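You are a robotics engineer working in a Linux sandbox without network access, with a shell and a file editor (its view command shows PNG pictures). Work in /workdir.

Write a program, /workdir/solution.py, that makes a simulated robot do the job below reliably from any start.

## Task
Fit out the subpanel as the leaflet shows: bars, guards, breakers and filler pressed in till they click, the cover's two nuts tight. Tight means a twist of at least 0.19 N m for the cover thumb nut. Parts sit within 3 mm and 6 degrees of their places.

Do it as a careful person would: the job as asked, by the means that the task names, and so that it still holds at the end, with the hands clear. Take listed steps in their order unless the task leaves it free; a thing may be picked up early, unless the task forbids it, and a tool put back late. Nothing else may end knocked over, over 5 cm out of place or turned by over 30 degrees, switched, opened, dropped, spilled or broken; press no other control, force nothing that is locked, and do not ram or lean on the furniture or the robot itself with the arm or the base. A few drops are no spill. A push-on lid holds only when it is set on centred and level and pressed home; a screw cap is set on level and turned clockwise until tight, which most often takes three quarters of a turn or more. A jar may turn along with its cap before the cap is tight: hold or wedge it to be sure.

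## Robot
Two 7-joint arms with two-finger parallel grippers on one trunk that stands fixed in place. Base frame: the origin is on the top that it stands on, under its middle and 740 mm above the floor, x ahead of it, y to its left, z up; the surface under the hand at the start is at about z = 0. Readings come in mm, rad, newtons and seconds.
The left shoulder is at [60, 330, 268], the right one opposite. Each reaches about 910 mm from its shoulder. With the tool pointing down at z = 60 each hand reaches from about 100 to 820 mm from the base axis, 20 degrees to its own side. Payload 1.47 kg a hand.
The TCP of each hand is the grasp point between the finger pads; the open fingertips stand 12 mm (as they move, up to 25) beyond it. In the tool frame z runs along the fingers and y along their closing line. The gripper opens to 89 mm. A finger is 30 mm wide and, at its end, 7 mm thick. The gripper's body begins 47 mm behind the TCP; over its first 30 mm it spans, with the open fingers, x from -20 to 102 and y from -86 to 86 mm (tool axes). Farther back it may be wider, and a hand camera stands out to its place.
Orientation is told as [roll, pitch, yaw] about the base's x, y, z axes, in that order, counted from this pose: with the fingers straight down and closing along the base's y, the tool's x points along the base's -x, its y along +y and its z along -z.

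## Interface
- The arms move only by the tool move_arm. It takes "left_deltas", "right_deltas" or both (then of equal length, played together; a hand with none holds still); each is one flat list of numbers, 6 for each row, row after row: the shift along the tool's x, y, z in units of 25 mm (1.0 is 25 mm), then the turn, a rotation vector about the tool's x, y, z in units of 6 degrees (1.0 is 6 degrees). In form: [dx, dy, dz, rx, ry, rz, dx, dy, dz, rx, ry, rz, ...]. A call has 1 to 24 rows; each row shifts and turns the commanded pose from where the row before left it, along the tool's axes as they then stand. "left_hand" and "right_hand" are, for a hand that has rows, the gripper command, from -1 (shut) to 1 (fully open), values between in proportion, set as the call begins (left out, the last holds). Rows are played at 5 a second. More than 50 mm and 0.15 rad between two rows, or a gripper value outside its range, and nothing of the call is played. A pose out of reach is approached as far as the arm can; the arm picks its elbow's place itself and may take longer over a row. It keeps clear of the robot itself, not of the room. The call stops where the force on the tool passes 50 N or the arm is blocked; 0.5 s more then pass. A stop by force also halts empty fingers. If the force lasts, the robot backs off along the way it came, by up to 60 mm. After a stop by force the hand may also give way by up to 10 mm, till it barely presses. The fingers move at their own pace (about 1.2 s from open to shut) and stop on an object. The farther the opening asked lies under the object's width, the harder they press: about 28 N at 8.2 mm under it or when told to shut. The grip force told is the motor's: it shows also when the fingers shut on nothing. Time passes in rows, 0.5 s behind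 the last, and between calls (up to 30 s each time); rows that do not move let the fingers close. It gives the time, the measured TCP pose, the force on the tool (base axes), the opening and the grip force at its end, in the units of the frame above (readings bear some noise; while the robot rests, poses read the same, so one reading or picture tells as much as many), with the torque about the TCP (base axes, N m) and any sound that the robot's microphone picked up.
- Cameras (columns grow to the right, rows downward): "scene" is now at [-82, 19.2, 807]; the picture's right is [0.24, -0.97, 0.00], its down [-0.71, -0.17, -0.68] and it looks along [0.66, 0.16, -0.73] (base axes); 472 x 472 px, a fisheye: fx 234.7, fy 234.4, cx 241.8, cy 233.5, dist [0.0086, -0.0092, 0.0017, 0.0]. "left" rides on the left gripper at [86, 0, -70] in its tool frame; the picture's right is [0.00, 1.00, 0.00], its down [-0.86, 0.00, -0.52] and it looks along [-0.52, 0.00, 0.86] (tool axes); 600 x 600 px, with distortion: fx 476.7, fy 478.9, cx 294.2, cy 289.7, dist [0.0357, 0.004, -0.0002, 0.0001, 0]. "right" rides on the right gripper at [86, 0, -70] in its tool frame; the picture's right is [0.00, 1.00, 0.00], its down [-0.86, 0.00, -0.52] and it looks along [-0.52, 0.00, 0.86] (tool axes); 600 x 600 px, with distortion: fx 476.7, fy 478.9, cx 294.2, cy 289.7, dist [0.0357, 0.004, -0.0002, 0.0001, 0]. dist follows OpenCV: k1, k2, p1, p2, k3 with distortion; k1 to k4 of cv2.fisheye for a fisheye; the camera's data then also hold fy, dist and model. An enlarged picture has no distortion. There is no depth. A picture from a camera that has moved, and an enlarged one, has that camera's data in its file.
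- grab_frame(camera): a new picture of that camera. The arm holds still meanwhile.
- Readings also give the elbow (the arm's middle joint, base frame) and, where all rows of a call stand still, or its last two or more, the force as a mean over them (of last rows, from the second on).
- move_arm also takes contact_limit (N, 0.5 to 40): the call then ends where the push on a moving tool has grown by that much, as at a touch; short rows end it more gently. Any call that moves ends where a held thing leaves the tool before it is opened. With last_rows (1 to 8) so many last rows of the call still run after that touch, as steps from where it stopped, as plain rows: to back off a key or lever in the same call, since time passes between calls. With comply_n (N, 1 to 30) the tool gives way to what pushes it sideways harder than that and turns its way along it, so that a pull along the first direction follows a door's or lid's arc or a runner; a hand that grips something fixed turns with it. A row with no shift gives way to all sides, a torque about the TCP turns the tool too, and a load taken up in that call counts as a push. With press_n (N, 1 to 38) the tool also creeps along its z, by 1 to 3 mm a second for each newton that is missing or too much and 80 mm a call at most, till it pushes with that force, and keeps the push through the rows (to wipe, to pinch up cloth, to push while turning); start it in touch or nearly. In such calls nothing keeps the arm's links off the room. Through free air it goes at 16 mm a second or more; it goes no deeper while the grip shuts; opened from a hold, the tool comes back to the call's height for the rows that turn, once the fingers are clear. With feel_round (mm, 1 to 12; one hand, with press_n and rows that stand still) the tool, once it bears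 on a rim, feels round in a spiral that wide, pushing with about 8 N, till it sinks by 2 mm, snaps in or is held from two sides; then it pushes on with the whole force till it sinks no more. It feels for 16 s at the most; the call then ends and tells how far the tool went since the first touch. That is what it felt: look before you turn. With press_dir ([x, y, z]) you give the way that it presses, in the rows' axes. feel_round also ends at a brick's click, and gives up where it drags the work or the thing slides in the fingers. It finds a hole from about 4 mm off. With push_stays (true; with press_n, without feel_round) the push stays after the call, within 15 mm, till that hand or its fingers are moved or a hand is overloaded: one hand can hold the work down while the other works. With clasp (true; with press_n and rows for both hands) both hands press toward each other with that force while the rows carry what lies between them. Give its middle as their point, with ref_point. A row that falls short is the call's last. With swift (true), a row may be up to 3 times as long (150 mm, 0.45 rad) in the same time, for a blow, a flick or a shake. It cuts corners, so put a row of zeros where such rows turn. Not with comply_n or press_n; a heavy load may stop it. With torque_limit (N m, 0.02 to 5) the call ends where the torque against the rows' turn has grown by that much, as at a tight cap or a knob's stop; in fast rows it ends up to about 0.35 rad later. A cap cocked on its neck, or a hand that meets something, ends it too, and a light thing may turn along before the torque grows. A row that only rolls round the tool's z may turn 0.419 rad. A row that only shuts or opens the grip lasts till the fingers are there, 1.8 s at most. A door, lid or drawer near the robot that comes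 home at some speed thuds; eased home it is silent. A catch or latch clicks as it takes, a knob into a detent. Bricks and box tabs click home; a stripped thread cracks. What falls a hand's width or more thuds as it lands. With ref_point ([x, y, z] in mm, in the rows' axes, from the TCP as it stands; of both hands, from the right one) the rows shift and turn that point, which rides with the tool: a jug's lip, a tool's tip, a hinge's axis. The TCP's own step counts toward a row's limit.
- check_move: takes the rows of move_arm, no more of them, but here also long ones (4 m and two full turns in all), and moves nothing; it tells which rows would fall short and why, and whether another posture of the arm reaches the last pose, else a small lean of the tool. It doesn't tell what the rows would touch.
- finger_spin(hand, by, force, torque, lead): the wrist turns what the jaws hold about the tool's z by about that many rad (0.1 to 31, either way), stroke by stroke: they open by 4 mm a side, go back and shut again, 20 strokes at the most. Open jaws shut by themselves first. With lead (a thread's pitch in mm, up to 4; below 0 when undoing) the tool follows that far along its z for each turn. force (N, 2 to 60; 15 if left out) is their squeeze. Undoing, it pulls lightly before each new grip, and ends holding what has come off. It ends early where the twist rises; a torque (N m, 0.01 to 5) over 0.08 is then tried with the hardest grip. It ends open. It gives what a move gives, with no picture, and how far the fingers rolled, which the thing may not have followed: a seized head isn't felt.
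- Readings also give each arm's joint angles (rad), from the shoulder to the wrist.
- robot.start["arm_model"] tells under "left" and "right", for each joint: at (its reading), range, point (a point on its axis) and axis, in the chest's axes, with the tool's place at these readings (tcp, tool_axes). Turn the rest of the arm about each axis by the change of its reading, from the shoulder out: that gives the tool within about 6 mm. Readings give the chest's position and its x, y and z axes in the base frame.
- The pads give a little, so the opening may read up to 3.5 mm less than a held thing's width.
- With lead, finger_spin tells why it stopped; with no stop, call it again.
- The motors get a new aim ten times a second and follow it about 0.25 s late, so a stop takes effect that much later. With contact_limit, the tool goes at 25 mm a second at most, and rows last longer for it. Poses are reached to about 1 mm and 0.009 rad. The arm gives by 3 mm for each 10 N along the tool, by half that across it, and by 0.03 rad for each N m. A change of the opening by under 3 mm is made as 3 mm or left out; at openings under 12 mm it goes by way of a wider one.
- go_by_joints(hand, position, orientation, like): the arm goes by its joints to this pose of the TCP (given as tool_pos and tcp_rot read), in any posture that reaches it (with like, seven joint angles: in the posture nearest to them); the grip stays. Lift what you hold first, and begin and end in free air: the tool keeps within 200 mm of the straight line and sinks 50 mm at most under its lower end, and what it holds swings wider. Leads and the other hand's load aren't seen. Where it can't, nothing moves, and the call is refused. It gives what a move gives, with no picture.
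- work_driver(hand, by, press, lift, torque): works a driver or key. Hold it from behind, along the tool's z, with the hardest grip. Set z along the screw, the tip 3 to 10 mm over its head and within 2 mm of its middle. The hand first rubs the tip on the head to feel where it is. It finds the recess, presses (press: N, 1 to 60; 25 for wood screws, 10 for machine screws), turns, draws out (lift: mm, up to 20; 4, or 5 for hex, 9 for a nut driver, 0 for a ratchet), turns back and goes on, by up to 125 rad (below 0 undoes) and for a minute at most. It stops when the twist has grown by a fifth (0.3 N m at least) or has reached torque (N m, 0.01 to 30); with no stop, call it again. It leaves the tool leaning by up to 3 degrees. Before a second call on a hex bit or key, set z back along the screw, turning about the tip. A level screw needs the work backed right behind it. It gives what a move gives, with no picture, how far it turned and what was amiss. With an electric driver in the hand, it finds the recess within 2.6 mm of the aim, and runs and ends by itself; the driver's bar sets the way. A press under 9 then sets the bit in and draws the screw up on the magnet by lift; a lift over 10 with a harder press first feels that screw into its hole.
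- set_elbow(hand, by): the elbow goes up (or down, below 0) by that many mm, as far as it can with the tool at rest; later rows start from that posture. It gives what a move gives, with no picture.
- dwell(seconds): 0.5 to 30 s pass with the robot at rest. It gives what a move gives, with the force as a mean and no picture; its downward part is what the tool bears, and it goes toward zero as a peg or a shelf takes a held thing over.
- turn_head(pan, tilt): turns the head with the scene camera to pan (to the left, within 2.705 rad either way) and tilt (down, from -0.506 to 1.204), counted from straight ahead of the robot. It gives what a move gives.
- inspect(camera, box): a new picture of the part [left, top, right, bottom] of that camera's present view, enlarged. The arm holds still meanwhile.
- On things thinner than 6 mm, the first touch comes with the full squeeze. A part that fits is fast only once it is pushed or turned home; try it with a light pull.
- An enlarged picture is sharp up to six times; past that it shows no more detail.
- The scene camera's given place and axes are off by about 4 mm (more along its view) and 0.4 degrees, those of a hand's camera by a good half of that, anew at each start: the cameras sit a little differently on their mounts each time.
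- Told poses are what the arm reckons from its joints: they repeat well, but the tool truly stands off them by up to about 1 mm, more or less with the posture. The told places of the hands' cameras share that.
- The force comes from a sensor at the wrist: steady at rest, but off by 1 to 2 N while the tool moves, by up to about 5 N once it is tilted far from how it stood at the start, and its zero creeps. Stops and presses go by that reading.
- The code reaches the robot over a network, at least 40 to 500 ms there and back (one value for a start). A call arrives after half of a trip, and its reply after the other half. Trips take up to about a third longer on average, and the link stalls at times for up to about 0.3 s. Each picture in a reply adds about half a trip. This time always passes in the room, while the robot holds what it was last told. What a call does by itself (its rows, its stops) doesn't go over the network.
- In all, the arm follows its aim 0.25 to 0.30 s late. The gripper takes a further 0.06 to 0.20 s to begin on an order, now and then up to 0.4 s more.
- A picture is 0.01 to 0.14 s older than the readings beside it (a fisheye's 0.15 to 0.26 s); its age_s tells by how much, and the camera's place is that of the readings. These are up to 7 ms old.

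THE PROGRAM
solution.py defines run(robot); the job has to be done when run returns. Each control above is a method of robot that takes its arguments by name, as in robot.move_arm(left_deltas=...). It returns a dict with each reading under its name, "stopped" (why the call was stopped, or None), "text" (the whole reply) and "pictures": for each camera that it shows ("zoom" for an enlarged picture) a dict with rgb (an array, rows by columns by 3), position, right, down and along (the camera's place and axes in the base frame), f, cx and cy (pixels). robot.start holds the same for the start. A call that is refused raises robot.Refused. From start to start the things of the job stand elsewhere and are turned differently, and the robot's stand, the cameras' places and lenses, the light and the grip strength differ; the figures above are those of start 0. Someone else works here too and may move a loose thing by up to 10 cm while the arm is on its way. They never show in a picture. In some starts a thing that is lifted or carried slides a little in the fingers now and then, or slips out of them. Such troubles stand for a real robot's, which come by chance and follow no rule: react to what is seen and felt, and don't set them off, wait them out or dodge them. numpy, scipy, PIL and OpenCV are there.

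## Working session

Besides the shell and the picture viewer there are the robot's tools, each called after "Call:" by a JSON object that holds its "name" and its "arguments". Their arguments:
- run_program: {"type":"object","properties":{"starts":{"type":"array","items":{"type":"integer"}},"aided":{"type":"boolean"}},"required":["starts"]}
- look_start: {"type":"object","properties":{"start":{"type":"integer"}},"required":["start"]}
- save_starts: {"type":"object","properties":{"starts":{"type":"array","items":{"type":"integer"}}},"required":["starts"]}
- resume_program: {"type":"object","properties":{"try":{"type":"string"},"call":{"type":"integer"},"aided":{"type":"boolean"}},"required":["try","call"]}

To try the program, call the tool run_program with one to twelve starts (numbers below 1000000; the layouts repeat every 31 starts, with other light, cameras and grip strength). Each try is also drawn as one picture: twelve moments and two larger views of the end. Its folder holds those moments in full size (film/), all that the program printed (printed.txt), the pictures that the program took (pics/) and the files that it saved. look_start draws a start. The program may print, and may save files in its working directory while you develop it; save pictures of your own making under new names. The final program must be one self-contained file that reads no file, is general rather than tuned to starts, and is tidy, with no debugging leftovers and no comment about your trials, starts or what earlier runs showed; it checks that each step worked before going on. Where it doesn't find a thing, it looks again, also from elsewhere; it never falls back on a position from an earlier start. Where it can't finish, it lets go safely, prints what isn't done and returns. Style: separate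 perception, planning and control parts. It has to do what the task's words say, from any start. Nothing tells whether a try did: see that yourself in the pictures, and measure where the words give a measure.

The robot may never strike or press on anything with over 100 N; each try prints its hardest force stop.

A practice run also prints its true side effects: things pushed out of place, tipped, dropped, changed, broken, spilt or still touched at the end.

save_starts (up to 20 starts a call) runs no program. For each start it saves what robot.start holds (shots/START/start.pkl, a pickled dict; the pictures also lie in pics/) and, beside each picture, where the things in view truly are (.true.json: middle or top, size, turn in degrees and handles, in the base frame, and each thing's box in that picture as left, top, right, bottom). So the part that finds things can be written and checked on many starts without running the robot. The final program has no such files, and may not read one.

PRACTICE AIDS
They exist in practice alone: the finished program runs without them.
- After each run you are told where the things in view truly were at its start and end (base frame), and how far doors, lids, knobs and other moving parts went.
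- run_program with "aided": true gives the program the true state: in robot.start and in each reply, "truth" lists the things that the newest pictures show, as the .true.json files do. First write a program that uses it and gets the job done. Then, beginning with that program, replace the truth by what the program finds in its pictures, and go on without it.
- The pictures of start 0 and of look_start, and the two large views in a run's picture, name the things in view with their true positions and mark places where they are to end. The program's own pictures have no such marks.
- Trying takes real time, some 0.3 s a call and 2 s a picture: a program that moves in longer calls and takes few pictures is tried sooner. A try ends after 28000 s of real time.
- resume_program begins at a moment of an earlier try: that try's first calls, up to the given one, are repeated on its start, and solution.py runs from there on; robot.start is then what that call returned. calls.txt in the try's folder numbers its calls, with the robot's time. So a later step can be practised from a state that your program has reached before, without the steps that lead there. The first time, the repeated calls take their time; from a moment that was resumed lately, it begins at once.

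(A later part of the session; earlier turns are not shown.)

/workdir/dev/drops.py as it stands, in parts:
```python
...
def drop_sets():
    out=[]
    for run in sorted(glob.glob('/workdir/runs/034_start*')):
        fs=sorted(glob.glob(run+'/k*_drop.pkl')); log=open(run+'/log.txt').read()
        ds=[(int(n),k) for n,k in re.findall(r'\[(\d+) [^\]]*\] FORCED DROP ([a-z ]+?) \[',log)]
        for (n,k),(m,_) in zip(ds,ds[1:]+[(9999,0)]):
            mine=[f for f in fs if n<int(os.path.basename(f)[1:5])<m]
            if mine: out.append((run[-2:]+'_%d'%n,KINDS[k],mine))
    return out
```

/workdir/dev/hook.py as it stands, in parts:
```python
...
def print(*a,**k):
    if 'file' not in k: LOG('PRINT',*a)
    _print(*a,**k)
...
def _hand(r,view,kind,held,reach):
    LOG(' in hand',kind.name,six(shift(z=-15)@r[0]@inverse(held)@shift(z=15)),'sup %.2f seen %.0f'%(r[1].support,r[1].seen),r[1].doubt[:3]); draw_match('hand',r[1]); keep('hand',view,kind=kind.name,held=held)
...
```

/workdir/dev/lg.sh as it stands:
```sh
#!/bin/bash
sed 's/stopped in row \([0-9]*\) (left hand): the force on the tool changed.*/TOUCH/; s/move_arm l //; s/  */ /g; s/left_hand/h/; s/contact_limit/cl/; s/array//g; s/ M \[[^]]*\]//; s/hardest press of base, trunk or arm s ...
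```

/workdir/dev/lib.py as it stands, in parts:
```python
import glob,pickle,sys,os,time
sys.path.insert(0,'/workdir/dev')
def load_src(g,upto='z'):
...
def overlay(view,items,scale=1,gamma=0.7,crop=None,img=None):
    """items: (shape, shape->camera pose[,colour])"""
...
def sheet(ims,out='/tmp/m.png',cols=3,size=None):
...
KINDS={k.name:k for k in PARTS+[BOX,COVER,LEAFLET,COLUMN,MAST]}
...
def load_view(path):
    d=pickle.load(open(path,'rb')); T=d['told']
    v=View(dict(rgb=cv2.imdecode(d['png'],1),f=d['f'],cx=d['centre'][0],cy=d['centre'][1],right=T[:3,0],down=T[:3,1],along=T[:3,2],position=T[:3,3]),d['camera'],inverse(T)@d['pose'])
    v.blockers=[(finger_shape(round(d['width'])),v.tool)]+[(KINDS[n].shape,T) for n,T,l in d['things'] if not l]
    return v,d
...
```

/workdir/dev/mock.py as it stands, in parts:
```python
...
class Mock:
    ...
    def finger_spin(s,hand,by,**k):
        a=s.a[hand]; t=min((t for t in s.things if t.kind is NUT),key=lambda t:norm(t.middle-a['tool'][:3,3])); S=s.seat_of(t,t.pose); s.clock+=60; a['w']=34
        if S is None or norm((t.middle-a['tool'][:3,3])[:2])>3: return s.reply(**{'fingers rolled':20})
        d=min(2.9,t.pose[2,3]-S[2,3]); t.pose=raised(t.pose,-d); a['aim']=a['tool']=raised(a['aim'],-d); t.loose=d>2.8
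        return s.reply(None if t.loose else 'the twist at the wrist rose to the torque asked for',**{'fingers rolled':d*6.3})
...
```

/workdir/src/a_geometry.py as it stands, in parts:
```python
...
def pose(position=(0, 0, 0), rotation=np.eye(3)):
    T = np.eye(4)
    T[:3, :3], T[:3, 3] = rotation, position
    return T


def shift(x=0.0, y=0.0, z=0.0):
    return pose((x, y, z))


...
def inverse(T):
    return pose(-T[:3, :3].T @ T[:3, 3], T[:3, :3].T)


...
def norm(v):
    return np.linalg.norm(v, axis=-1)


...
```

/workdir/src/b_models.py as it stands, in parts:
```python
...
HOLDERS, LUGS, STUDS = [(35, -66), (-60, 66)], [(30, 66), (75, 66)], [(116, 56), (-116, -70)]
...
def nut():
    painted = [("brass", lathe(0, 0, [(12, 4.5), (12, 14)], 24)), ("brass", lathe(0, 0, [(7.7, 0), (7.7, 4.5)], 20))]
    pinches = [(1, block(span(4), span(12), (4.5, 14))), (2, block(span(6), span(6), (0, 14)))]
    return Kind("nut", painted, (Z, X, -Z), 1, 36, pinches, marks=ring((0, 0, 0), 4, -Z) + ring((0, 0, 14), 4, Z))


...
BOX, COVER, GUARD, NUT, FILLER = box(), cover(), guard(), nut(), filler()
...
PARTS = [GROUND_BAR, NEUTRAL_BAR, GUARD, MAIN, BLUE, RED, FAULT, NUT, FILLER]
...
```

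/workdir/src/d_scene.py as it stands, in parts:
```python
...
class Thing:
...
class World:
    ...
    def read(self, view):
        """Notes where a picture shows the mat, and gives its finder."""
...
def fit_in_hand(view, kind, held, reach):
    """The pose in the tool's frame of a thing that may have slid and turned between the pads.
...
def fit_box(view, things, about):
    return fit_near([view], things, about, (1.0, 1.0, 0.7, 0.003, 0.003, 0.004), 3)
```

```bash
cd /workdir; dev/lg.sh 035_start52 | grep -E "STEP|MOVE|REFUSED|PRINT|check|FAILED" | tail -62 | cut -c1-300
```

```text
[774 1493s 4742] REFUSED go_by_joints it found no way there; nothing moved {'position': ([ 167.13, -260.27, 108.91]), 'like': ([-0.26, -0.61, 0.54, 2.89, -2.73, -0.83, 1.65])} [([-0.42, -0.69, 0.53, 2.89, -2.57, -0.8 , 2.6 ])]
[775 1493s 4743] REFUSED go_by_joints it found no way there; nothing moved {'position': ([ 186.96, -252.54, 112.77]), 'like': ([-0.34, -0.65, 0.53, 2.89, -2.65, -0.82, 2.13])} [([-0.42, -0.69, 0.53, 2.89, -2.57, -0.8 , 2.6 ])]
[776 1493s 4743] REFUSED go_by_joints it found no way there; nothing moved {'position': ([ 197.81, -249.89, 115.36]), 'like': ([-0.38, -0.67, 0.53, 2.89, -2.61, -0.81, 2.36])} [([-0.42, -0.69, 0.53, 2.89, -2.57, -0.8 , 2.6 ])]
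[777 1493s 4744] REFUSED go_by_joints it found no way there; nothing moved {'position': ([ 203.44, -248.9 , 116.83]), 'like': ([-0.4 , -0.68, 0.53, 2.89, -2.59, -0.8 , 2.48])} [([-0.42, -0.69, 0.53, 2.89, -2.57, -0.8 , 2.6 ])]
[778 1493s 4745] REFUSED go_by_joints it found no way there; nothing moved {'position': ([ 206.3 , -248.48, 117.61]), 'like': ([-0.41, -0.68, 0.53, 2.89, -2.58, -0.8 , 2.54])} [([-0.42, -0.69, 0.53, 2.89, -2.57, -0.8 , 2.6 ])]
[778 1493s 4745] PRINT near nut: the robot refused a move: it found no way there; nothing moved
[778 1493s 4745] STEP near nut
[783 1508s 4778] check left hand would fall short: row 5, 6, 7, 8, 9, 10, 11, 12 (row 5: the arm would meet the robot's body; short by 46.0 mm and 0.105 rad; no clear posture reaches the last pose from here; it does with th
[785 1508s 4784] check left hand would fall short: row 5, 6, 7, 8, 9, 10, 11, 12 (row 5: the arm would meet the robot's body; short by 46.0 mm and 0.105 rad; no clear posture reaches the last pose from here; it does with th
[787 1508s 4789] check left hand would fall short: row 5, 6, 7, 8, 9, 10, 11, 12 (row 5: the arm would meet the robot's body; short by 46.0 mm and 0.105 rad; no clear posture reaches the last pose from here; it does with th
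[789 1508s 4795] check left hand would fall short: row 5, 6, 7, 8, 9, 10, 11, 12 (row 5: the arm would meet the robot's body; short by 46.0 mm and 0.105 rad; no clear posture reaches the last pose from here; it does with th
[791 1508s 4802] check left hand would fall short: row 5, 6, 7, 8, 9, 10, 11, 12 (row 5: the arm would meet the robot's body; short by 46.0 mm and 0.105 rad; no clear posture reaches the last pose from here; it does with th
[792 1508s 4804] check left hand would fall short: row 5, 6, 7, 8, 9, 10, 11, 12 (row 5: the arm would meet the robot's body; short by 45.0 mm and 0.105 rad; no clear posture reaches the last pose from here; it does with th
[793 1508s 4809] check left hand would fall short: row 5, 6, 7, 8, 9, 10, 11, 12 (row 5: the arm would meet the robot's body; short by 46.0 mm and 0.105 rad; no clear posture reaches the last pose from here; it does with th
[795 1508s 4815] check left hand would fall short: row 5, 6, 7, 8, 9, 10, 11, 12 (row 5: the arm would meet the robot's body; short by 46.0 mm and 0.105 rad; no clear posture reaches the last pose from here; it does with th
[796 1508s 4818] check left hand would fall short: row 5, 6, 7, 8, 9, 10, 11, 12 (row 5: the arm would meet the robot's body; short by 55.0 mm and 0.105 rad; no clear posture reaches the last pose from here; it does with th
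[797 1508s 4822] check left hand would fall short: row 5, 6, 7, 8, 9, 10, 11, 12 (row 5: the arm would meet the robot's body; short by 46.0 mm and 0.105 rad; no clear posture reaches the last pose from here; it does with th
[799 1508s 4828] check left hand would fall short: row 5, 6, 7, 8, 9, 10, 11, 12 (row 5: the arm would meet the robot's body; short by 46.0 mm and 0.105 rad; no clear posture reaches the last pose from here; it does with th
[801 1508s 4832] check left hand would fall short: row 5, 6, 7, 8, 9, 10, 11, 12 (row 5: the arm would meet the robot's body; short by 46.0 mm and 0.105 rad; no clear posture reaches the last pose from here; it does with th
[803 1508s 4838] check left hand would fall short: row 5, 6, 7, 8, 9, 10, 11, 12 (row 5: the arm would meet the robot's body; short by 46.0 mm and 0.105 rad; no clear posture reaches the last pose from here; it does with th
[805 1508s 4844] check left hand would fall short: row 5, 6, 7, 8, 9, 10, 11, 12 (row 5: the arm would meet the robot's body; short by 46.0 mm and 0.105 rad; no clear posture reaches the last pose from here; it does with th
[806 1508s 4846] PRINT near nut: there is no way to take the part
[811 1531s 4877] STEP near nut
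[813 1531s 4885] MOVE nut right from [ 169.05 -259.13 7. ] r0 final lean 0>0 w 24/38 to [259.31 -23.02 70. ]
[817 1544s 4908] REFUSED go_by_joints it found no way there; nothing moved {'position': ([ 169.05, -259.13, 108.91]), 'like': ([-0.27, -0.6 , 0.54, 2.89, -2.73, -0.83, 2.53])} [([-0.24, -0.65, 0.43, 2.86, -2.12, -0.35, 1.47])]
[819 1546s 4912] REFUSED go_by_joints it found no way there; nothing moved {'position': ([ 169.05, -259.13, 108.91]), 'like': ([-0.27, -0.6 , 0.54, 2.89, -2.73, -0.83, 2.53])} [([-0.29, -0.64, 0.5 , 2.89, -2.38, -0.61, 1.94])]
[821 1548s 4916] REFUSED go_by_joints it found no way there; nothing moved {'position': ([ 169.05, -259.13, 108.91]), 'like': ([-0.27, -0.6 , 0.54, 2.89, -2.73, -0.83, 2.53])} [([-0.32, -0.65, 0.54, 2.9 , -2.52, -0.73, 2.18])]
[822 1548s 4917] REFUSED go_by_joints it found no way there; nothing moved {'position': ([ 187.26, -242.08, 107.3 ]), 'like': ([-0.29, -0.63, 0.54, 2.89, -2.63, -0.78, 2.36])} [([-0.32, -0.65, 0.54, 2.9 , -2.52, -0.73, 2.18])]
[823 1548s 4917] REFUSED go_by_joints it found no way there; nothing moved {'position': ([ 197.38, -234.57, 107.46]), 'like': ([-0.3 , -0.64, 0.54, 2.9 , -2.58, -0.76, 2.27])} [([-0.32, -0.65, 0.54, 2.9 , -2.52, -0.73, 2.18])]
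[823 1548s 4917] PRINT near nut: the robot refused a move: it found no way there; nothing moved
[823 1548s 4917] STEP near nut
[824 1548s 4922] check right hand would fall short: row 4, 5 (row 4: the arm would meet the robot's body; short by 10.0 mm and 0.244 rad; no clear posture reaches the last pose from here; it does with the tool turned by [-0
[826 1548s 4924] check right hand would fall short: row 4, 5 (row 4: the arm would meet the robot's body; short by 10.0 mm and 0.227 rad; no clear posture reaches the last pose from here; it does with the tool turned by [-0
[829 1548s 4927] MOVE nut right from [ 169.05 -259.13 7. ] r0 final lean 0>0 w 24/38 to [259.31 -23.02 70. ]
[831 1553s 4931] REFUSED go_by_joints it found no way there; nothing moved {'position': ([ 169.05, -259.13, 108.91]), 'like': ([-0.27, -0.6 , 0.54, 2.89, -2.73, -0.83, 2.36])} [([-0.33, -0.68, 0.55, 2.88, -2.54, -0.78, 2.2 ])]
[832 1553s 4932] REFUSED go_by_joints it found no way there; nothing moved {'position': ([ 187.4 , -242.19, 112.23]), 'like': ([-0.3 , -0.64, 0.54, 2.88, -2.64, -0.8 , 2.28])} [([-0.33, -0.68, 0.55, 2.88, -2.54, -0.78, 2.2 ])]
[833 1553s 4933] REFUSED go_by_joints it found no way there; nothing moved {'position': ([ 197.41, -234.42, 114.79]), 'like': ([-0.31, -0.66, 0.54, 2.88, -2.59, -0.79, 2.24])} [([-0.33, -0.68, 0.55, 2.88, -2.54, -0.78, 2.2 ])]
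[835 1555s 4936] REFUSED go_by_joints it found no way there; nothing moved {'position': ([ 197.41, -234.42, 114.79]), 'like': ([-0.31, -0.66, 0.54, 2.88, -2.59, -0.79, 2.24])} [([-0.36, -0.68, 0.56, 2.89, -2.53, -0.8 , 2.18])]
[836 1555s 4937] REFUSED go_by_joints it found no way there; nothing moved {'position': ([ 200. , -232.42, 115.27]), 'like': ([-0.33, -0.67, 0.55, 2.89, -2.56, -0.79, 2.21])} [([-0.36, -0.68, 0.56, 2.89, -2.53, -0.8 , 2.18])]
[836 1555s 4937] PRINT near nut: the robot refused a move: it found no way there; nothing moved
[836 1555s 4937] STEP near nut
[838 1555s 4943] MOVE nut right from [ 169.05 -259.13 7. ] r0 final lean 0>0 w 24/38 to [259.31 -23.02 70. ]
[839 1555s 4945] REFUSED go_by_joints it found no way there; nothing moved {'position': ([ 169.05, -259.13, 108.91]), 'like': ([-0.27, -0.6 , 0.54, 2.89, -2.73, -0.83, 2.7 ])} [([-0.36, -0.68, 0.56, 2.89, -2.53, -0.8 , 2.18])]
[840 1555s 4946] REFUSED go_by_joints it found no way there; nothing moved {'position': ([ 184.65, -243.86, 111.46]), 'like': ([-0.31, -0.64, 0.55, 2.89, -2.63, -0.81, 2.44])} [([-0.36, -0.68, 0.56, 2.89, -2.53, -0.8 , 2.18])]
[841 1555s 4947] REFUSED go_by_joints it found no way there; nothing moved {'position': ([ 193.43, -236.94, 113.39]), 'like': ([-0.33, -0.66, 0.56, 2.89, -2.58, -0.81, 2.31])} [([-0.36, -0.68, 0.56, 2.89, -2.53, -0.8 , 2.18])]
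[842 1555s 4948] REFUSED go_by_joints it found no way there; nothing moved {'position': ([ 198.04, -233.67, 114.51]), 'like': ([-0.35, -0.67, 0.56, 2.89, -2.56, -0.8 , 2.25])} [([-0.36, -0.68, 0.56, 2.89, -2.53, -0.8 , 2.18])]
[843 1555s 4948] REFUSED go_by_joints it found no way there; nothing moved {'position': ([ 200.4 , -232.1 , 115.12]), 'like': ([-0.35, -0.68, 0.56, 2.89, -2.54, -0.8 , 2.21])} [([-0.36, -0.68, 0.56, 2.89, -2.53, -0.8 , 2.18])]
[843 1555s 4948] PRINT near nut: the robot refused a move: it found no way there; nothing moved
[843 1555s 4948] STEP near nut
[845 1555s 4954] MOVE nut right from [ 169.05 -259.13 7. ] r0 final lean 0>0 w 24/38 to [259.31 -23.02 70. ]
[846 1555s 4956] REFUSED go_by_joints it found no way there; nothing moved {'position': ([ 169.05, -259.13, 108.91]), 'like': ([-0.27, -0.6 , 0.54, 2.89, -2.73, -0.83, 2.18])} [([-0.36, -0.68, 0.56, 2.89, -2.53, -0.8 , 2.18])]
[847 1555s 4957] REFUSED go_by_joints it found no way there; nothing moved {'position': ([ 184.65, -243.86, 111.46]), 'like': ([-0.31, -0.64, 0.55, 2.89, -2.63, -0.81, 2.18])} [([-0.36, -0.68, 0.56, 2.89, -2.53, -0.8 , 2.18])]
[848 1555s 4958] REFUSED go_by_joints it found no way there; nothing moved {'position': ([ 193.43, -236.94, 113.39]), 'like': ([-0.33, -0.66, 0.56, 2.89, -2.58, -0.81, 2.18])} [([-0.36, -0.68, 0.56, 2.89, -2.53, -0.8 , 2.18])]
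[849 1555s 4959] REFUSED go_by_joints it found no way there; nothing moved {'position': ([ 198.04, -233.68, 114.51]), 'like': ([-0.35, -0.67, 0.56, 2.89, -2.56, -0.8 , 2.18])} [([-0.36, -0.68, 0.56, 2.89, -2.53, -0.8 , 2.18])]
[850 1555s 4960] REFUSED go_by_joints it found no way there; nothing moved {'position': ([ 200.4 , -232.1 , 115.12]), 'like': ([-0.35, -0.68, 0.56, 2.89, -2.54, -0.8 , 2.18])} [([-0.36, -0.68, 0.56, 2.89, -2.53, -0.8 , 2.18])]
[850 1555s 4960] PRINT near nut: the robot refused a move: it found no way there; nothing moved
[850 1555s 4960] PRINT FAILED near nut Setback('giving up on the near nut')
[850 1555s 4960] STEP filler
[856 1572s 4986] MOVE filler left from [606.65 159.07 9. ] r0 rest 0 lean -7>-7 w 12/26 to [456. 76. 0.]
[875 1611s 5097] STEP filler
[877 1611s 5101] MOVE filler left from [456. 76. 9.] r0 final lean 0>0 w 32/46 to [ 330.54 -227.49 66. ]
[905 1661s 5258] END {'move_arm': (389, 6.0), 'go_by_joints': (181, 7.8), 'inspect': (104, 2.8), 'check_move': (162, 2.0), 'finger_spin': (3, 163.9)} cpu 245
```

```bash
cd /workdir; for r in runs/03[45]*; do dev/lg.sh $(basename $r) | awk '/STEP (far|near) nut/{on=1} /STEP (filler|cover)/{on=0} on' | grep -E "in hand|box fit|cl': 4|\] TOUCH|finger_spin|off seat|PRINT|STEP" | sed -E "s/^\[([0-9]+) [^]]*\]/\1/; s/\{'by[^}]*\}//; s/stopped.*torque asked.*/TQ/" | cut -c1-150 | sed "s/^/$(basename $r | cut -c10-) /"; done | grep -v -E "cl': 3" | head -230 | awk '{$1=$1};1' | sed -E 's/sup /s/; s/seen /n/; s/ F \[[^]]*\]//; s/fingers rolled/r/' | cut -c1-110
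```

```text
63 647 STEP far nut
63 664 PRINT far nut: the robot refused a move: it found no way there; nothing moved
63 664 STEP far nut
63 688 in hand nut [ 0.12 0.02 0.11 0.02 -0.62 0. ] s0.82 n18 [0.12 0.16 0.29]
63 688 box fit [ 0.81 -0.22 1.54 2.38 1. -1.9 ] s0.59 n153
63 691 {'cl': 4} p [386.8 242.9 108.5] w 23.5 TOUCH
63 691 TOUCH True [ 0.18 -0.16 10.94] False
63 696 finger_spin l p [386. 243.8 103.1] w 35.6 {'r': 20.944, 'strokes': 7}
63 697 finger_spin l p [386.1 243.7 99.3] w 34.3 {'r': 15.708, 'strokes': 6}
63 698 finger_spin l p [386. 243.6 99. ] w 34.3 {'r': 1.117, 'strokes': 3} the twist at the wrist rose to the 
63 700 STEP near nut
63 717 in hand nut [ 0.19 -0.02 0.17 0.07 -0.18 -0. ] s0.81 n17 [0.12 0.17 0.29]
63 717 box fit [ 0.7 -1.31 -0.03 3.18 -0.19 3.2 ] s0.64 n170
63 719 {'cl': 4} p [260. 474.4 105.3] w 21.9 TOUCH
63 719 TOUCH True [-0.62 0.34 9.25] False
63 722 finger_spin l p [259.7 475.8 101.7] w 34.3 {'r': 20.246, 'strokes': 7}
63 723 finger_spin l p [259.9 476.1 100.3] w 34.3 {'r': 15.533, 'strokes': 6}
63 724 finger_spin l p [260.1 475.7 100. ] w 34.3 {'r': 2.182, 'strokes': 3} the twist at the wrist rose to th
63 726 PRINT near nut: the part doesn't go home
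63 726 STEP near nut
63 739 PRINT near nut: the part slipped out of the fingers
63 742 STEP near nut
63 881 PRINT TIME UP
63 883 PRINT Not done: near nut
63 883 PRINT Not done: filler
63 883 END {'move_arm': (397, 5.7), 'go_by_joints': (176, 8.8), 'inspect': (175, 4.0), 'check_move': (114, 1.9
66 689 STEP far nut
66 707 in hand nut [ 0.43 -0.45 0.43 0.15 -0.19 0. ] s0.81 n16 [0.12 0.18 0.3 ]
66 707 box fit [-0.11 -0.16 0.56 1.02 -0.79 0.56] s0.58 n141
66 711 {'cl': 4} p [336.2 293.7 105.8] w 22.0 TOUCH
66 711 TOUCH True [ 0.07 -0.99 8.89] False
66 716 finger_spin l p [336.2 293.2 103. ] w 34.4 {'r': 20.944, 'strokes': 7}
66 717 finger_spin l p [335.9 293.3 101. ] w 34.4 {'r': 15.708, 'strokes': 6}
66 718 finger_spin l p [336.3 293.2 101.5] w 34.4 {'r': 0.942, 'strokes': 2} the twist at the wrist rose to th
66 720 STEP near nut
66 735 PRINT near nut: the part slipped out of the fingers
66 739 STEP near nut
71 562 STEP far nut
71 577 PRINT far nut: the robot refused a move: it found no way there; nothing moved
71 577 STEP far nut
71 613 in hand nut [ 0.53 0.02 0.51 0.27 -0.74 -0.02] s0.77 n15 [0.21 0.25 0.3 ]
71 615 TOUCH True [-0.28 -0.09 2.29] False
71 617 STEP far nut
71 632 in hand nut [ 0.18 -0.13 0.16 0.06 -0.47 -0. ] s0.84 n15 [0.12 0.2 0.3 ]
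71 632 box fit [-0.03 0.26 -0.08 -0.8 -2.63 -1.25] s0.61 n172
71 636 {'cl': 4} p [385.1 243.9 105.5] w 22.1 TOUCH
71 636 TOUCH True [0.24 0.01 9.51] False
71 639 finger_spin l p [386.2 244. 100.1] w 34.3 {'r': 18.85, 'strokes': 7}
71 640 finger_spin l p [385.5 244. 97.1] w 34.3 {'r': 15.708, 'strokes': 6}
71 641 finger_spin l p [386. 243.9 95.4] w 34.1 {'r': 3.002, 'strokes': 3} the twist at the wrist rose to the 
71 643 STEP near nut
71 652 STEP near nut
71 660 PRINT near nut: the part has moved
71 669 STEP near nut
71 684 in hand nut [-0.11 -0.09 -0.1 0.1 -1.01 -0.12] s0.80 n16 [0.12 0.3 0.3 ]
71 686 TOUCH True [ 0.52 -0.22 3.74] False
71 688 STEP near nut
71 703 in hand nut [ 0.3 -0.17 0.29 -0.03 -0.25 -0. ] s0.80 n19 [0.12 0.15 0.29]
71 703 box fit [ 0.57 -0.07 0.13 1.33 -0.47 -1.14] s0.71 n139
71 707 {'cl': 4} p [260.6 476.4 108.9] w 23.5 TOUCH
71 707 TOUCH True [-0.11 0.32 12.56] False
71 712 finger_spin l p [260. 475.8 102.8] w 36.0 {'r': 21.118, 'strokes': 7}
71 713 finger_spin l p [259.6 475.7 99.6] w 36.5 {'r': 16.406, 'strokes': 6}
71 714 finger_spin l p [259.9 476. 99.1] w 34.3 {'r': 1.449, 'strokes': 3} the twist at the wrist rose to the 
72 923 STEP far nut
72 950 STEP near nut
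158 703 STEP far nut
158 729 in hand nut [ 0.23 0.1 0.21 -0.01 2.87 0. ] s0.77 n16 [0.12 0.19 0.3 ]
158 729 box fit [ 0.23 -0.34 1.44 2.02 -1.66 2.08] s0.56 n181
158 733 {'cl': 4} p [ 385.4 -157.3 106.2] w 23.2 TOUCH
158 733 TOUCH True [-0.24 0.74 8.65] False
158 738 finger_spin l p [ 385.4 -157.2 106. ] w 35.5 {'r': 16.755, 'strokes': 6}
158 739 finger_spin l p [ 385.5 -157. 104. ] w 34.4 {'r': 15.708, 'strokes': 6}
158 740 finger_spin l p [ 385.2 -156.8 103.2] w 34.4 {'r': 5.166, 'strokes': 4} the twist at the wrist rose to
158 742 off seat nut 0.3 s0.59
158 742 STEP near nut
158 768 PRINT near nut: the part slipped out of the fingers
158 778 STEP near nut
158 798 in hand nut [ 0.52 0.05 0.51 -0.01 2.82 0. ] s0.81 n14 [0.12 0.2 0.3 ]
158 798 box fit [ 0.03 2.1 0.06 1.9 -1.4 5.05] s0.54 n74
158 802 move_arm r {'cl': 4} p [260.4 75.5 109. ] w 22.3 stopped in row 5 (right hand): the force on the tool 
158 802 TOUCH True [-0.06 -0.99 12.51] False
158 807 finger_spin r p [260.3 75.8 101.5] w 34.4 {'r': 15.708, 'strokes': 6}
158 808 finger_spin r p [259.8 76.3 99.8] w 34.4 {'r': 15.708, 'strokes': 6}
158 809 finger_spin r p [260.3 75.8 98.3] w 34.4 {'r': 6.318, 'strokes': 5} the twist at the wrist rose to the
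158 811 off seat nut 1.4 s0.66
52 611 STEP far nut
52 625 PRINT far nut: the robot refused a move: it found no way there; nothing moved
52 625 STEP far nut
52 635 PRINT far nut: the robot refused a move: it found no way there; nothing moved
52 635 STEP far nut
52 656 in hand nut [-0.42 -0.16 -0.38 0.18 2.24 -0. ] s0.79 n18 [0.12 0.16 0.29]
52 656 box fit [-0.83 -0.11 0.15 2.36 -1.03 2.81] s0.59 n133
52 659 {'cl': 4} p [ 386.4 -255.3 105.9] w 23.5 TOUCH
52 659 TOUCH True [-0.43 -0.76 10.25] False
52 664 finger_spin l p [ 385.7 -255.5 101.3] w 35.7 {'r': 19.897, 'strokes': 7}
52 665 finger_spin l p [ 386.1 -256.2 98.5] w 35.9 {'r': 15.708, 'strokes': 6}
52 666 finger_spin l p [ 385.4 -256.3 98.7] w 35.7 {'r': 1.92, 'strokes': 3} the twist at the wrist rose to th
52 668 off seat nut 0.2 s0.70
52 668 STEP near nut
52 685 PRINT near nut: the robot refused a move: it found no way there; nothing moved
52 685 STEP near nut
52 694 PRINT near nut: the robot refused a move: it found no way there; nothing moved
52 694 STEP near nut
52 705 PRINT near nut: the robot refused a move: it found no way there; nothing moved
52 705 STEP near nut
52 712 PRINT near nut: the robot refused a move: it found no way there; nothing moved
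52 741 STEP near nut
52 759 PRINT near nut: the robot refused a move: it found no way there; nothing moved
52 759 STEP near nut
52 769 PRINT near nut: the robot refused a move: it found no way there; nothing moved
52 769 STEP near nut
52 778 PRINT near nut: the robot refused a move: it found no way there; nothing moved
52 778 STEP near nut
52 806 PRINT near nut: there is no way to take the part
52 811 STEP near nut
52 823 PRINT near nut: the robot refused a move: it found no way there; nothing moved
52 823 STEP near nut
52 836 PRINT near nut: the robot refused a move: it found no way there; nothing moved
52 836 STEP near nut
52 843 PRINT near nut: the robot refused a move: it found no way there; nothing moved
52 843 STEP near nut
52 850 PRINT near nut: the robot refused a move: it found no way there; nothing moved
52 850 PRINT FAILED near nut Setback('giving up on the near nut')
54 622 STEP far nut
54 638 in hand nut [ 0.68 -0.09 0.58 -0.14 -0.82 0.02] s0.80 n19 [0.12 0.15 0.29]
54 638 box fit [0.23 0.03 0.2 1.18 3.13 2.68] s0.62 n172
54 641 {'cl': 4} p [385.2 244.2 108.6] w 23.7 TOUCH
54 641 TOUCH True [-0.65 0.15 11.91] False
54 646 finger_spin l p [385.9 244.2 101.3] w 35.5 {'r': 18.85, 'strokes': 7}
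54 647 finger_spin l p [386.1 244.5 99.8] w 35.5 {'r': 15.708, 'strokes': 6}
54 648 finger_spin l p [386.1 244.6 98.6] w 35.5 {'r': 2.775, 'strokes': 3} the twist at the wrist rose to the
54 650 off seat nut 0.4 s0.70
54 650 STEP near nut
54 666 in hand nut [-0.04 -0.15 -0.04 -0.07 1.73 -0.01] s0.81 n19 [0.12 0.15 0.29]
54 666 box fit [ 1.22 -1.07 1.47 -1.35 -0.7 -0.74] s0.54 n72
54 670 {'cl': 4} p [261.4 475.2 109.5] w 23.7 TOUCH
54 670 TOUCH True [-0.2 0.45 12.17] False
54 675 finger_spin l p [260.1 476.1 103. ] w 34.4 {'r': 17.104, 'strokes': 6}
54 676 finger_spin l p [260.2 476.1 100. ] w 34.4 {'r': 15.708, 'strokes': 6}
54 677 finger_spin l p [259.6 476.4 98.7] w 34.4 {'r': 5.445, 'strokes': 4} the twist at the wrist rose to the
54 679 off seat nut 1.1 s0.63
57 757 STEP far nut
57 782 in hand nut [-0.49 0.08 -0.44 0.03 1.87 -0. ] s0.78 n16 [0.12 0.19 0.3 ]
57 782 box fit [ 0.25 0.29 0.67 1.94 -1.86 1.01] s0.60 n185
57 786 {'cl': 4} p [385.1 143.7 105.6] w 22.0 TOUCH
57 786 TOUCH True [-0.13 0.02 9.48] False
57 789 finger_spin l p [386.8 143.7 101.2] w 34.4 {'r': 15.708, 'strokes': 6}
57 790 finger_spin l p [386.2 144. 99.1] w 34.4 {'r': 15.708, 'strokes': 6}
57 791 finger_spin l p [385.7 143.4 96. ] w 34.0 {'r': 5.655, 'strokes': 4} the twist at the wrist rose to the
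57 793 off seat nut 0.4 s0.69
57 793 STEP near nut
57 816 in hand nut [ 0.37 0.16 0.33 0.11 -0.44 -0. ] s0.81 n18 [0.12 0.16 0.29]
57 816 box fit [-0.22 0.38 0.71 -1.71 -0.95 -1.36] s0.78 n103
57 819 {'cl': 4} p [259.5 376.6 108.1] w 24.0 TOUCH
57 819 TOUCH True [-0.46 0.06 11.15] False
57 824 finger_spin l p [259.7 375.5 105. ] w 22.4 {'r': 5.445, 'strokes': 7} the arm has no room for the strok
57 825 PRINT near nut: stopped in row 3 : the held thing left the tool
57 845 STEP near nut
57 849 box fit [-0.79 0.24 0.51 0.87 -0.54 0.61] s0.64 n113
57 854 finger_spin l p [261.4 375.8 102.6] w 36.0 {'r': 17.453, 'strokes': 7}
57 855 finger_spin l p [260.4 375.9 98.4] w 36.4 {'r': 15.08, 'strokes': 7} the twist at the wrist rose to the
57 857 off seat nut 0.6 s0.68
58 812 STEP far nut
58 838 in hand nut [-1.38 -0.02 -1.48 0.03 -0.78 -0. ] s0.82 n18 [0.14 0.16 0.81]
58 840 TOUCH True [0.62 0.03 2.31] False
58 842 STEP far nut
58 857 in hand nut [ 0.32 0.02 0.29 -0.01 -0.61 -0. ] s0.84 n16 [0.12 0.18 0.29]
58 857 box fit [ 0.52 0.88 2.1 2.21 -0.05 1.36] s0.60 n139
58 861 {'cl': 4} p [387.8 145.4 110.2] w 22.1 TOUCH
58 861 TOUCH True [ 0.3 0.31 11.9 ] False
58 866 finger_spin l p [386.3 137.2 108.7] w 14.3 {'r': 4.887, 'strokes': 2} the grip shut on nothing
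58 867 PRINT far nut: the part doesn't go home
58 901 STEP far nut
58 918 in hand nut [ 0.51 0.12 0.49 0.17 -0.27 0. ] s0.76 n16 [0.12 0.18 0.3 ]
58 918 box fit [-0.59 -0.26 0.98 2.12 1.08 -1.36] s0.57 n193
58 922 {'cl': 4} p [387.2 144.8 105.8] w 22.4 TOUCH
58 922 TOUCH True [0.19 0.54 8.41] False
58 927 finger_spin l p [386. 144.8 103.8] w 34.3 {'r': 15.708, 'strokes': 6}
58 928 finger_spin l p [386.6 144.7 101.4] w 34.3 {'r': 15.708, 'strokes': 6}
58 929 finger_spin l p [386. 144.8 100.2] w 34.3 {'r': 6.318, 'strokes': 5} the twist at the wrist rose to the
58 931 off seat nut 0.7 s0.74
58 931 STEP near nut
58 949 in hand nut [ 0.34 -0. 0.3 -0.03 -2.46 -0.05] s0.83 n16 [0.18 0.21 0.29]
58 951 TOUCH False [-0.25 -0.12 0.49] False
58 953 STEP near nut
58 977 in hand nut [ 0.45 0.04 0.4 -0.02 0.88 0. ] s0.75 n16 [0.12 0.18 0.3 ]
58 977 box fit [-0.05 -0.82 1.53 -1.49 0.65 -0.11] s0.66 n70
58 981 {'cl': 4} p [259.6 376.3 108.9] w 22.4 TOUCH
58 981 TOUCH True [-1. 0.32 11.05] False
58 985 finger_spin l p [259.2 376.9 103.2] w 34.3 {'r': 21.118, 'strokes': 7}
58 986 finger_spin l p [259. 376.5 99.9] w 34.3 {'r': 15.882, 'strokes': 6}
58 987 finger_spin l p [259.6 375.7 99.4] w 34.3 {'r': 0.925, 'strokes': 2} the twist at the wrist rose to the
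58 989 off seat nut 1.8 s0.71
59 599 STEP far nut
59 618 in hand nut [ 0.54 -0.28 0.55 0.16 0.03 -0.01] s0.82 n19 [0.12 0.15 0.29]
59 618 box fit [-0.75 -0.04 0.5 2.11 3.6 1.39] s0.62 n173
59 622 {'cl': 4} p [ 385.9 -255.8 107.2] w 23.7 TOUCH
59 622 TOUCH True [ 0.42 -0.06 10.24] False
59 627 finger_spin l p [ 387. -255.8 103.7] w 35.5 {'r': 19.897, 'strokes': 7}
59 628 finger_spin l p [ 387. -255.3 101.8] w 36.5 {'r': 15.708, 'strokes': 6}
59 629 finger_spin l p [ 386.6 -255.3 100.8] w 35.5 {'r': 2.461, 'strokes': 3} the twist at the wrist rose to 
59 631 off seat nut 1.6 s0.60
59 631 STEP near nut
59 653 in hand nut [ 0.88 -0.15 0.94 0.16 -0.29 0. ] s0.81 n15 [0.12 0.2 0.6 ]
59 653 box fit [ 1.57 -1.15 -0.6 2.63 2.64 3.24] s0.67 n163
59 657 move_arm r {'cl': 4} p [260.4 -26. 107.8] w 22.4 stopped in row 5 (right hand): the force on the tool c
59 657 TOUCH True [-0.03 0.66 11.55] False
59 662 finger_spin r p [260. -24.7 100.4] w 34.6 {'r': 19.024, 'strokes': 7}
59 663 finger_spin r p [260. -24.6 99.1] w 34.6 {'r': 16.406, 'strokes': 6}
59 664 finger_spin r p [259.9 -23.9 98.2] w 34.6 {'r': 2.566, 'strokes': 4} the twist at the wrist rose to the
59 666 off seat nut 3.2 s0.70
60 660 STEP far nut
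60 682 in hand nut [-0.3 0.2 -0.3 -0.02 1.84 -0.01] s0.77 n19 [0.12 0.15 0.29]
60 682 box fit [-0.11 0.55 -0.1 -3.31 -0.52 1.49] s0.47 n171
60 685 {'cl': 4} p [ 386.1 -256.3 107.5] w 24.1 TOUCH
60 685 TOUCH True [ 0.27 -0.12 12.01] False
60 688 finger_spin l p [ 385.9 -256.1 103.3] w 36.0 {'r': 18.151, 'strokes': 7}
60 689 finger_spin l p [ 386.1 -256.1 100.9] w 35.6 {'r': 15.708, 'strokes': 6}
60 690 finger_spin l p [ 385.9 -255.7 100.7] w 36.3 {'r': 4.311, 'strokes': 4} the twist at the wrist rose to 
60 692 off seat nut 0.6 s0.63
60 692 STEP near nut
60 714 in hand nut [ 0.8 0.31 0.79 -0.27 -0.04 0. ] s0.76 n16 [0.12 0.18 0.3 ]
60 714 box fit [ 2.47 -0.93 -0.03 3.12 -1.41 -6.4 ] s0.65 n152
60 717 move_arm r {'cl': 4} p [261.9 -25.2 108.5] w 22.1 stopped in row 4 (right hand): the force on the tool 
60 717 TOUCH True [-0.29 0.54 11.83] False
60 722 finger_spin r p [261.3 -23.2 101.7] w 34.3 {'r': 19.024, 'strokes': 7}
60 723 finger_spin r p [261.3 -23.6 98.4] w 34.3 {'r': 16.406, 'strokes': 6}
60 724 finger_spin r p [261. -23.5 97.9] w 34.3 {'r': 2.566, 'strokes': 3} the twist at the wrist rose to the 
60 726 off seat nut 2.2 s0.68
```

```bash
cd /workdir; export OMP_NUM_THREADS=1 OPENBLAS_NUM_THREADS=1; cat > dev/t_nut.py <<'E'
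import sys,re; sys.path.insert(0,'/workdir/dev')
from lib import *
rows=[]; ims=[]
for run in sorted(glob.glob('runs/03[45]_start*')):
    log=open(run+'/log.txt').read()
    for m in re.finditer(r'\[(\d+) [^\]]*\]  in hand nut[^\n]*\n[^\n]*box fit',log):
        n=int(m.group(1)); rest=log[m.end():]; rest=rest[:rest.find('STEP')]
        sp=np.array([[float(x) for x in s.split()] for s in re.findall(r'finger_spin [^\n]*? p \[([^\]]*)\]',rest)])
        if len(sp)<3: continue
        v,d=load_view(f'{run}/k{n:04d}_hand.pkl'); things=[Thing(KINDS[k],T,l) for k,T,l in d['things']]
        box=[t for t in things if t.kind is BOX][0]; fitted=[t for t in things if not t.loose and t.kind in PARTS+[COVER]]
        held=fit_in_hand(v,NUT,d['held'],6)[0]; v.blockers.append((NUT.shape,v.tool@held))
        goal=min((box.pose@shift(*s,70) for s in STUDS),key=lambda T:norm((T-v.tool)[:2,3])); ref=sp[:,:2].mean(0)
        out=[goal[:2,3]-ref]
        for th in ([box]+fitted,[box]+[t for t in fitted if t.kind is not COVER]):
            c,mt=fit_box(v,th,goal[:3,3]); out.append((c@goal)[:2,3]-ref); out.append([(c@goal)[2,3]-70,mt.seen])
        rows.append(np.concatenate(out)); print(run[-8:],v.camera,rows[-1])
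        if len(ims)<6: ims.append(overlay(v,[(t.kind.shape,inverse(v.pose)@c@t.pose) for t in th]))
R=np.array(rows); print([np.sqrt((R[:,k:k+2]**2).sum(1).mean()).round(2) for k in (0,2,6)],[norm(R[:,k:k+2]).max().round(2) for k in (0,2,6)])
sheet(ims,cols=3,size=600)
E
python3 dev/t_nut.py
```

```text
_start63 left [ -0.23  -0.07   0.58  -0.28   1.54 153.44   0.13  -0.44   0.27 111.7 ]
_start63 left [  0.02  -0.17   0.72  -1.48  -0.03 169.49   0.66  -1.05   0.06 122.03]
_start66 left [ -0.29   2.13  -0.4    1.97   0.56 141.2   -0.57   1.52   0.07 101.38]
_start71 left [ -0.63  -0.25  -0.66   0.01  -0.08 171.63  -0.5    0.06  -0.19 125.35]
_start71 left [ -0.05   0.17   0.52   0.1    0.13 139.05   0.48   0.04   0.02  96.01]
start158 left [  0.62  -0.54   0.86  -0.87   1.45 180.64   0.99  -0.54   0.28 145.75]
start158 right [ 0.29 -1.27  0.32  0.83  0.06 74.03  0.39  1.16 -0.18 45.47]
_start52 left [  0.97   1.74   0.13   1.58   0.16 132.29   0.16   1.53   0.11  92.91]
_start54 left [  0.39  -0.24   0.62  -0.21   0.2  171.7    0.26  -0.04   0.07 125.41]
_start54 left [ 0.61  0.07  1.83 -1.    1.47 72.23  0.86  0.07  0.09 46.17]
_start57 left [ -0.23  -0.16   0.02   0.13   0.67 185.42  -0.04   0.12   0.38 149.49]
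_start58 left [  0.79  -0.01   0.2   -0.28   0.98 192.65   0.41   0.02   0.27 156.59]
_start58 left [ 1.32  0.17  1.28 -0.65  1.53 69.67  0.46  0.27 -0.01 41.92]
_start59 left [ -0.22   0.08  -0.97   0.04   0.5  172.22  -1.2    0.22   0.45 124.04]
_start59 right [ -1.29  -0.07   0.28  -1.22  -0.61 162.3    0.16  -0.6   -0.52 121.56]
_start60 left [ -0.2   -0.08  -0.31   0.47  -0.1  170.94  -0.34   0.11   0.16 105.16]
_start60 right [ -1.2   -0.48   1.27  -1.41  -0.03 151.61   1.06  -1.06   0.14 113.63]
_start61 right [ -0.62   0.07  -0.43   0.03   0.45 180.03  -0.68   0.16   0.41 132.5 ]
_start61 left [ 0.4   0.37  0.55  0.25 -0.13 75.03  0.49  0.2  -0.02 46.67]
_start61 left [ 0.4   0.37  0.45 -0.03 -0.05 75.24  0.44 -0.05 -0.05 45.9 ]
_start62 left [ -0.28   0.17  -0.35   0.99  -0.09 151.92  -0.5    0.31  -0.16  92.4 ]
_start62 left [-0.22  0.44 -0.85  0.23  1.12 73.23 -0.23  0.47 -0.16 45.15]
_start64 left [ -0.51   0.51  -0.57   0.28   0.5  197.97  -0.55   0.29   0.39 160.63]
_start64 left [ -0.75   0.77  -0.01   0.45  -0.22 151.81  -0.24   0.46  -0.27 107.73]
[np.float64(0.94), np.float64(1.1), np.float64(0.86)] [np.float64(2.15), np.float64(2.08), np.float64(1.62)]
```

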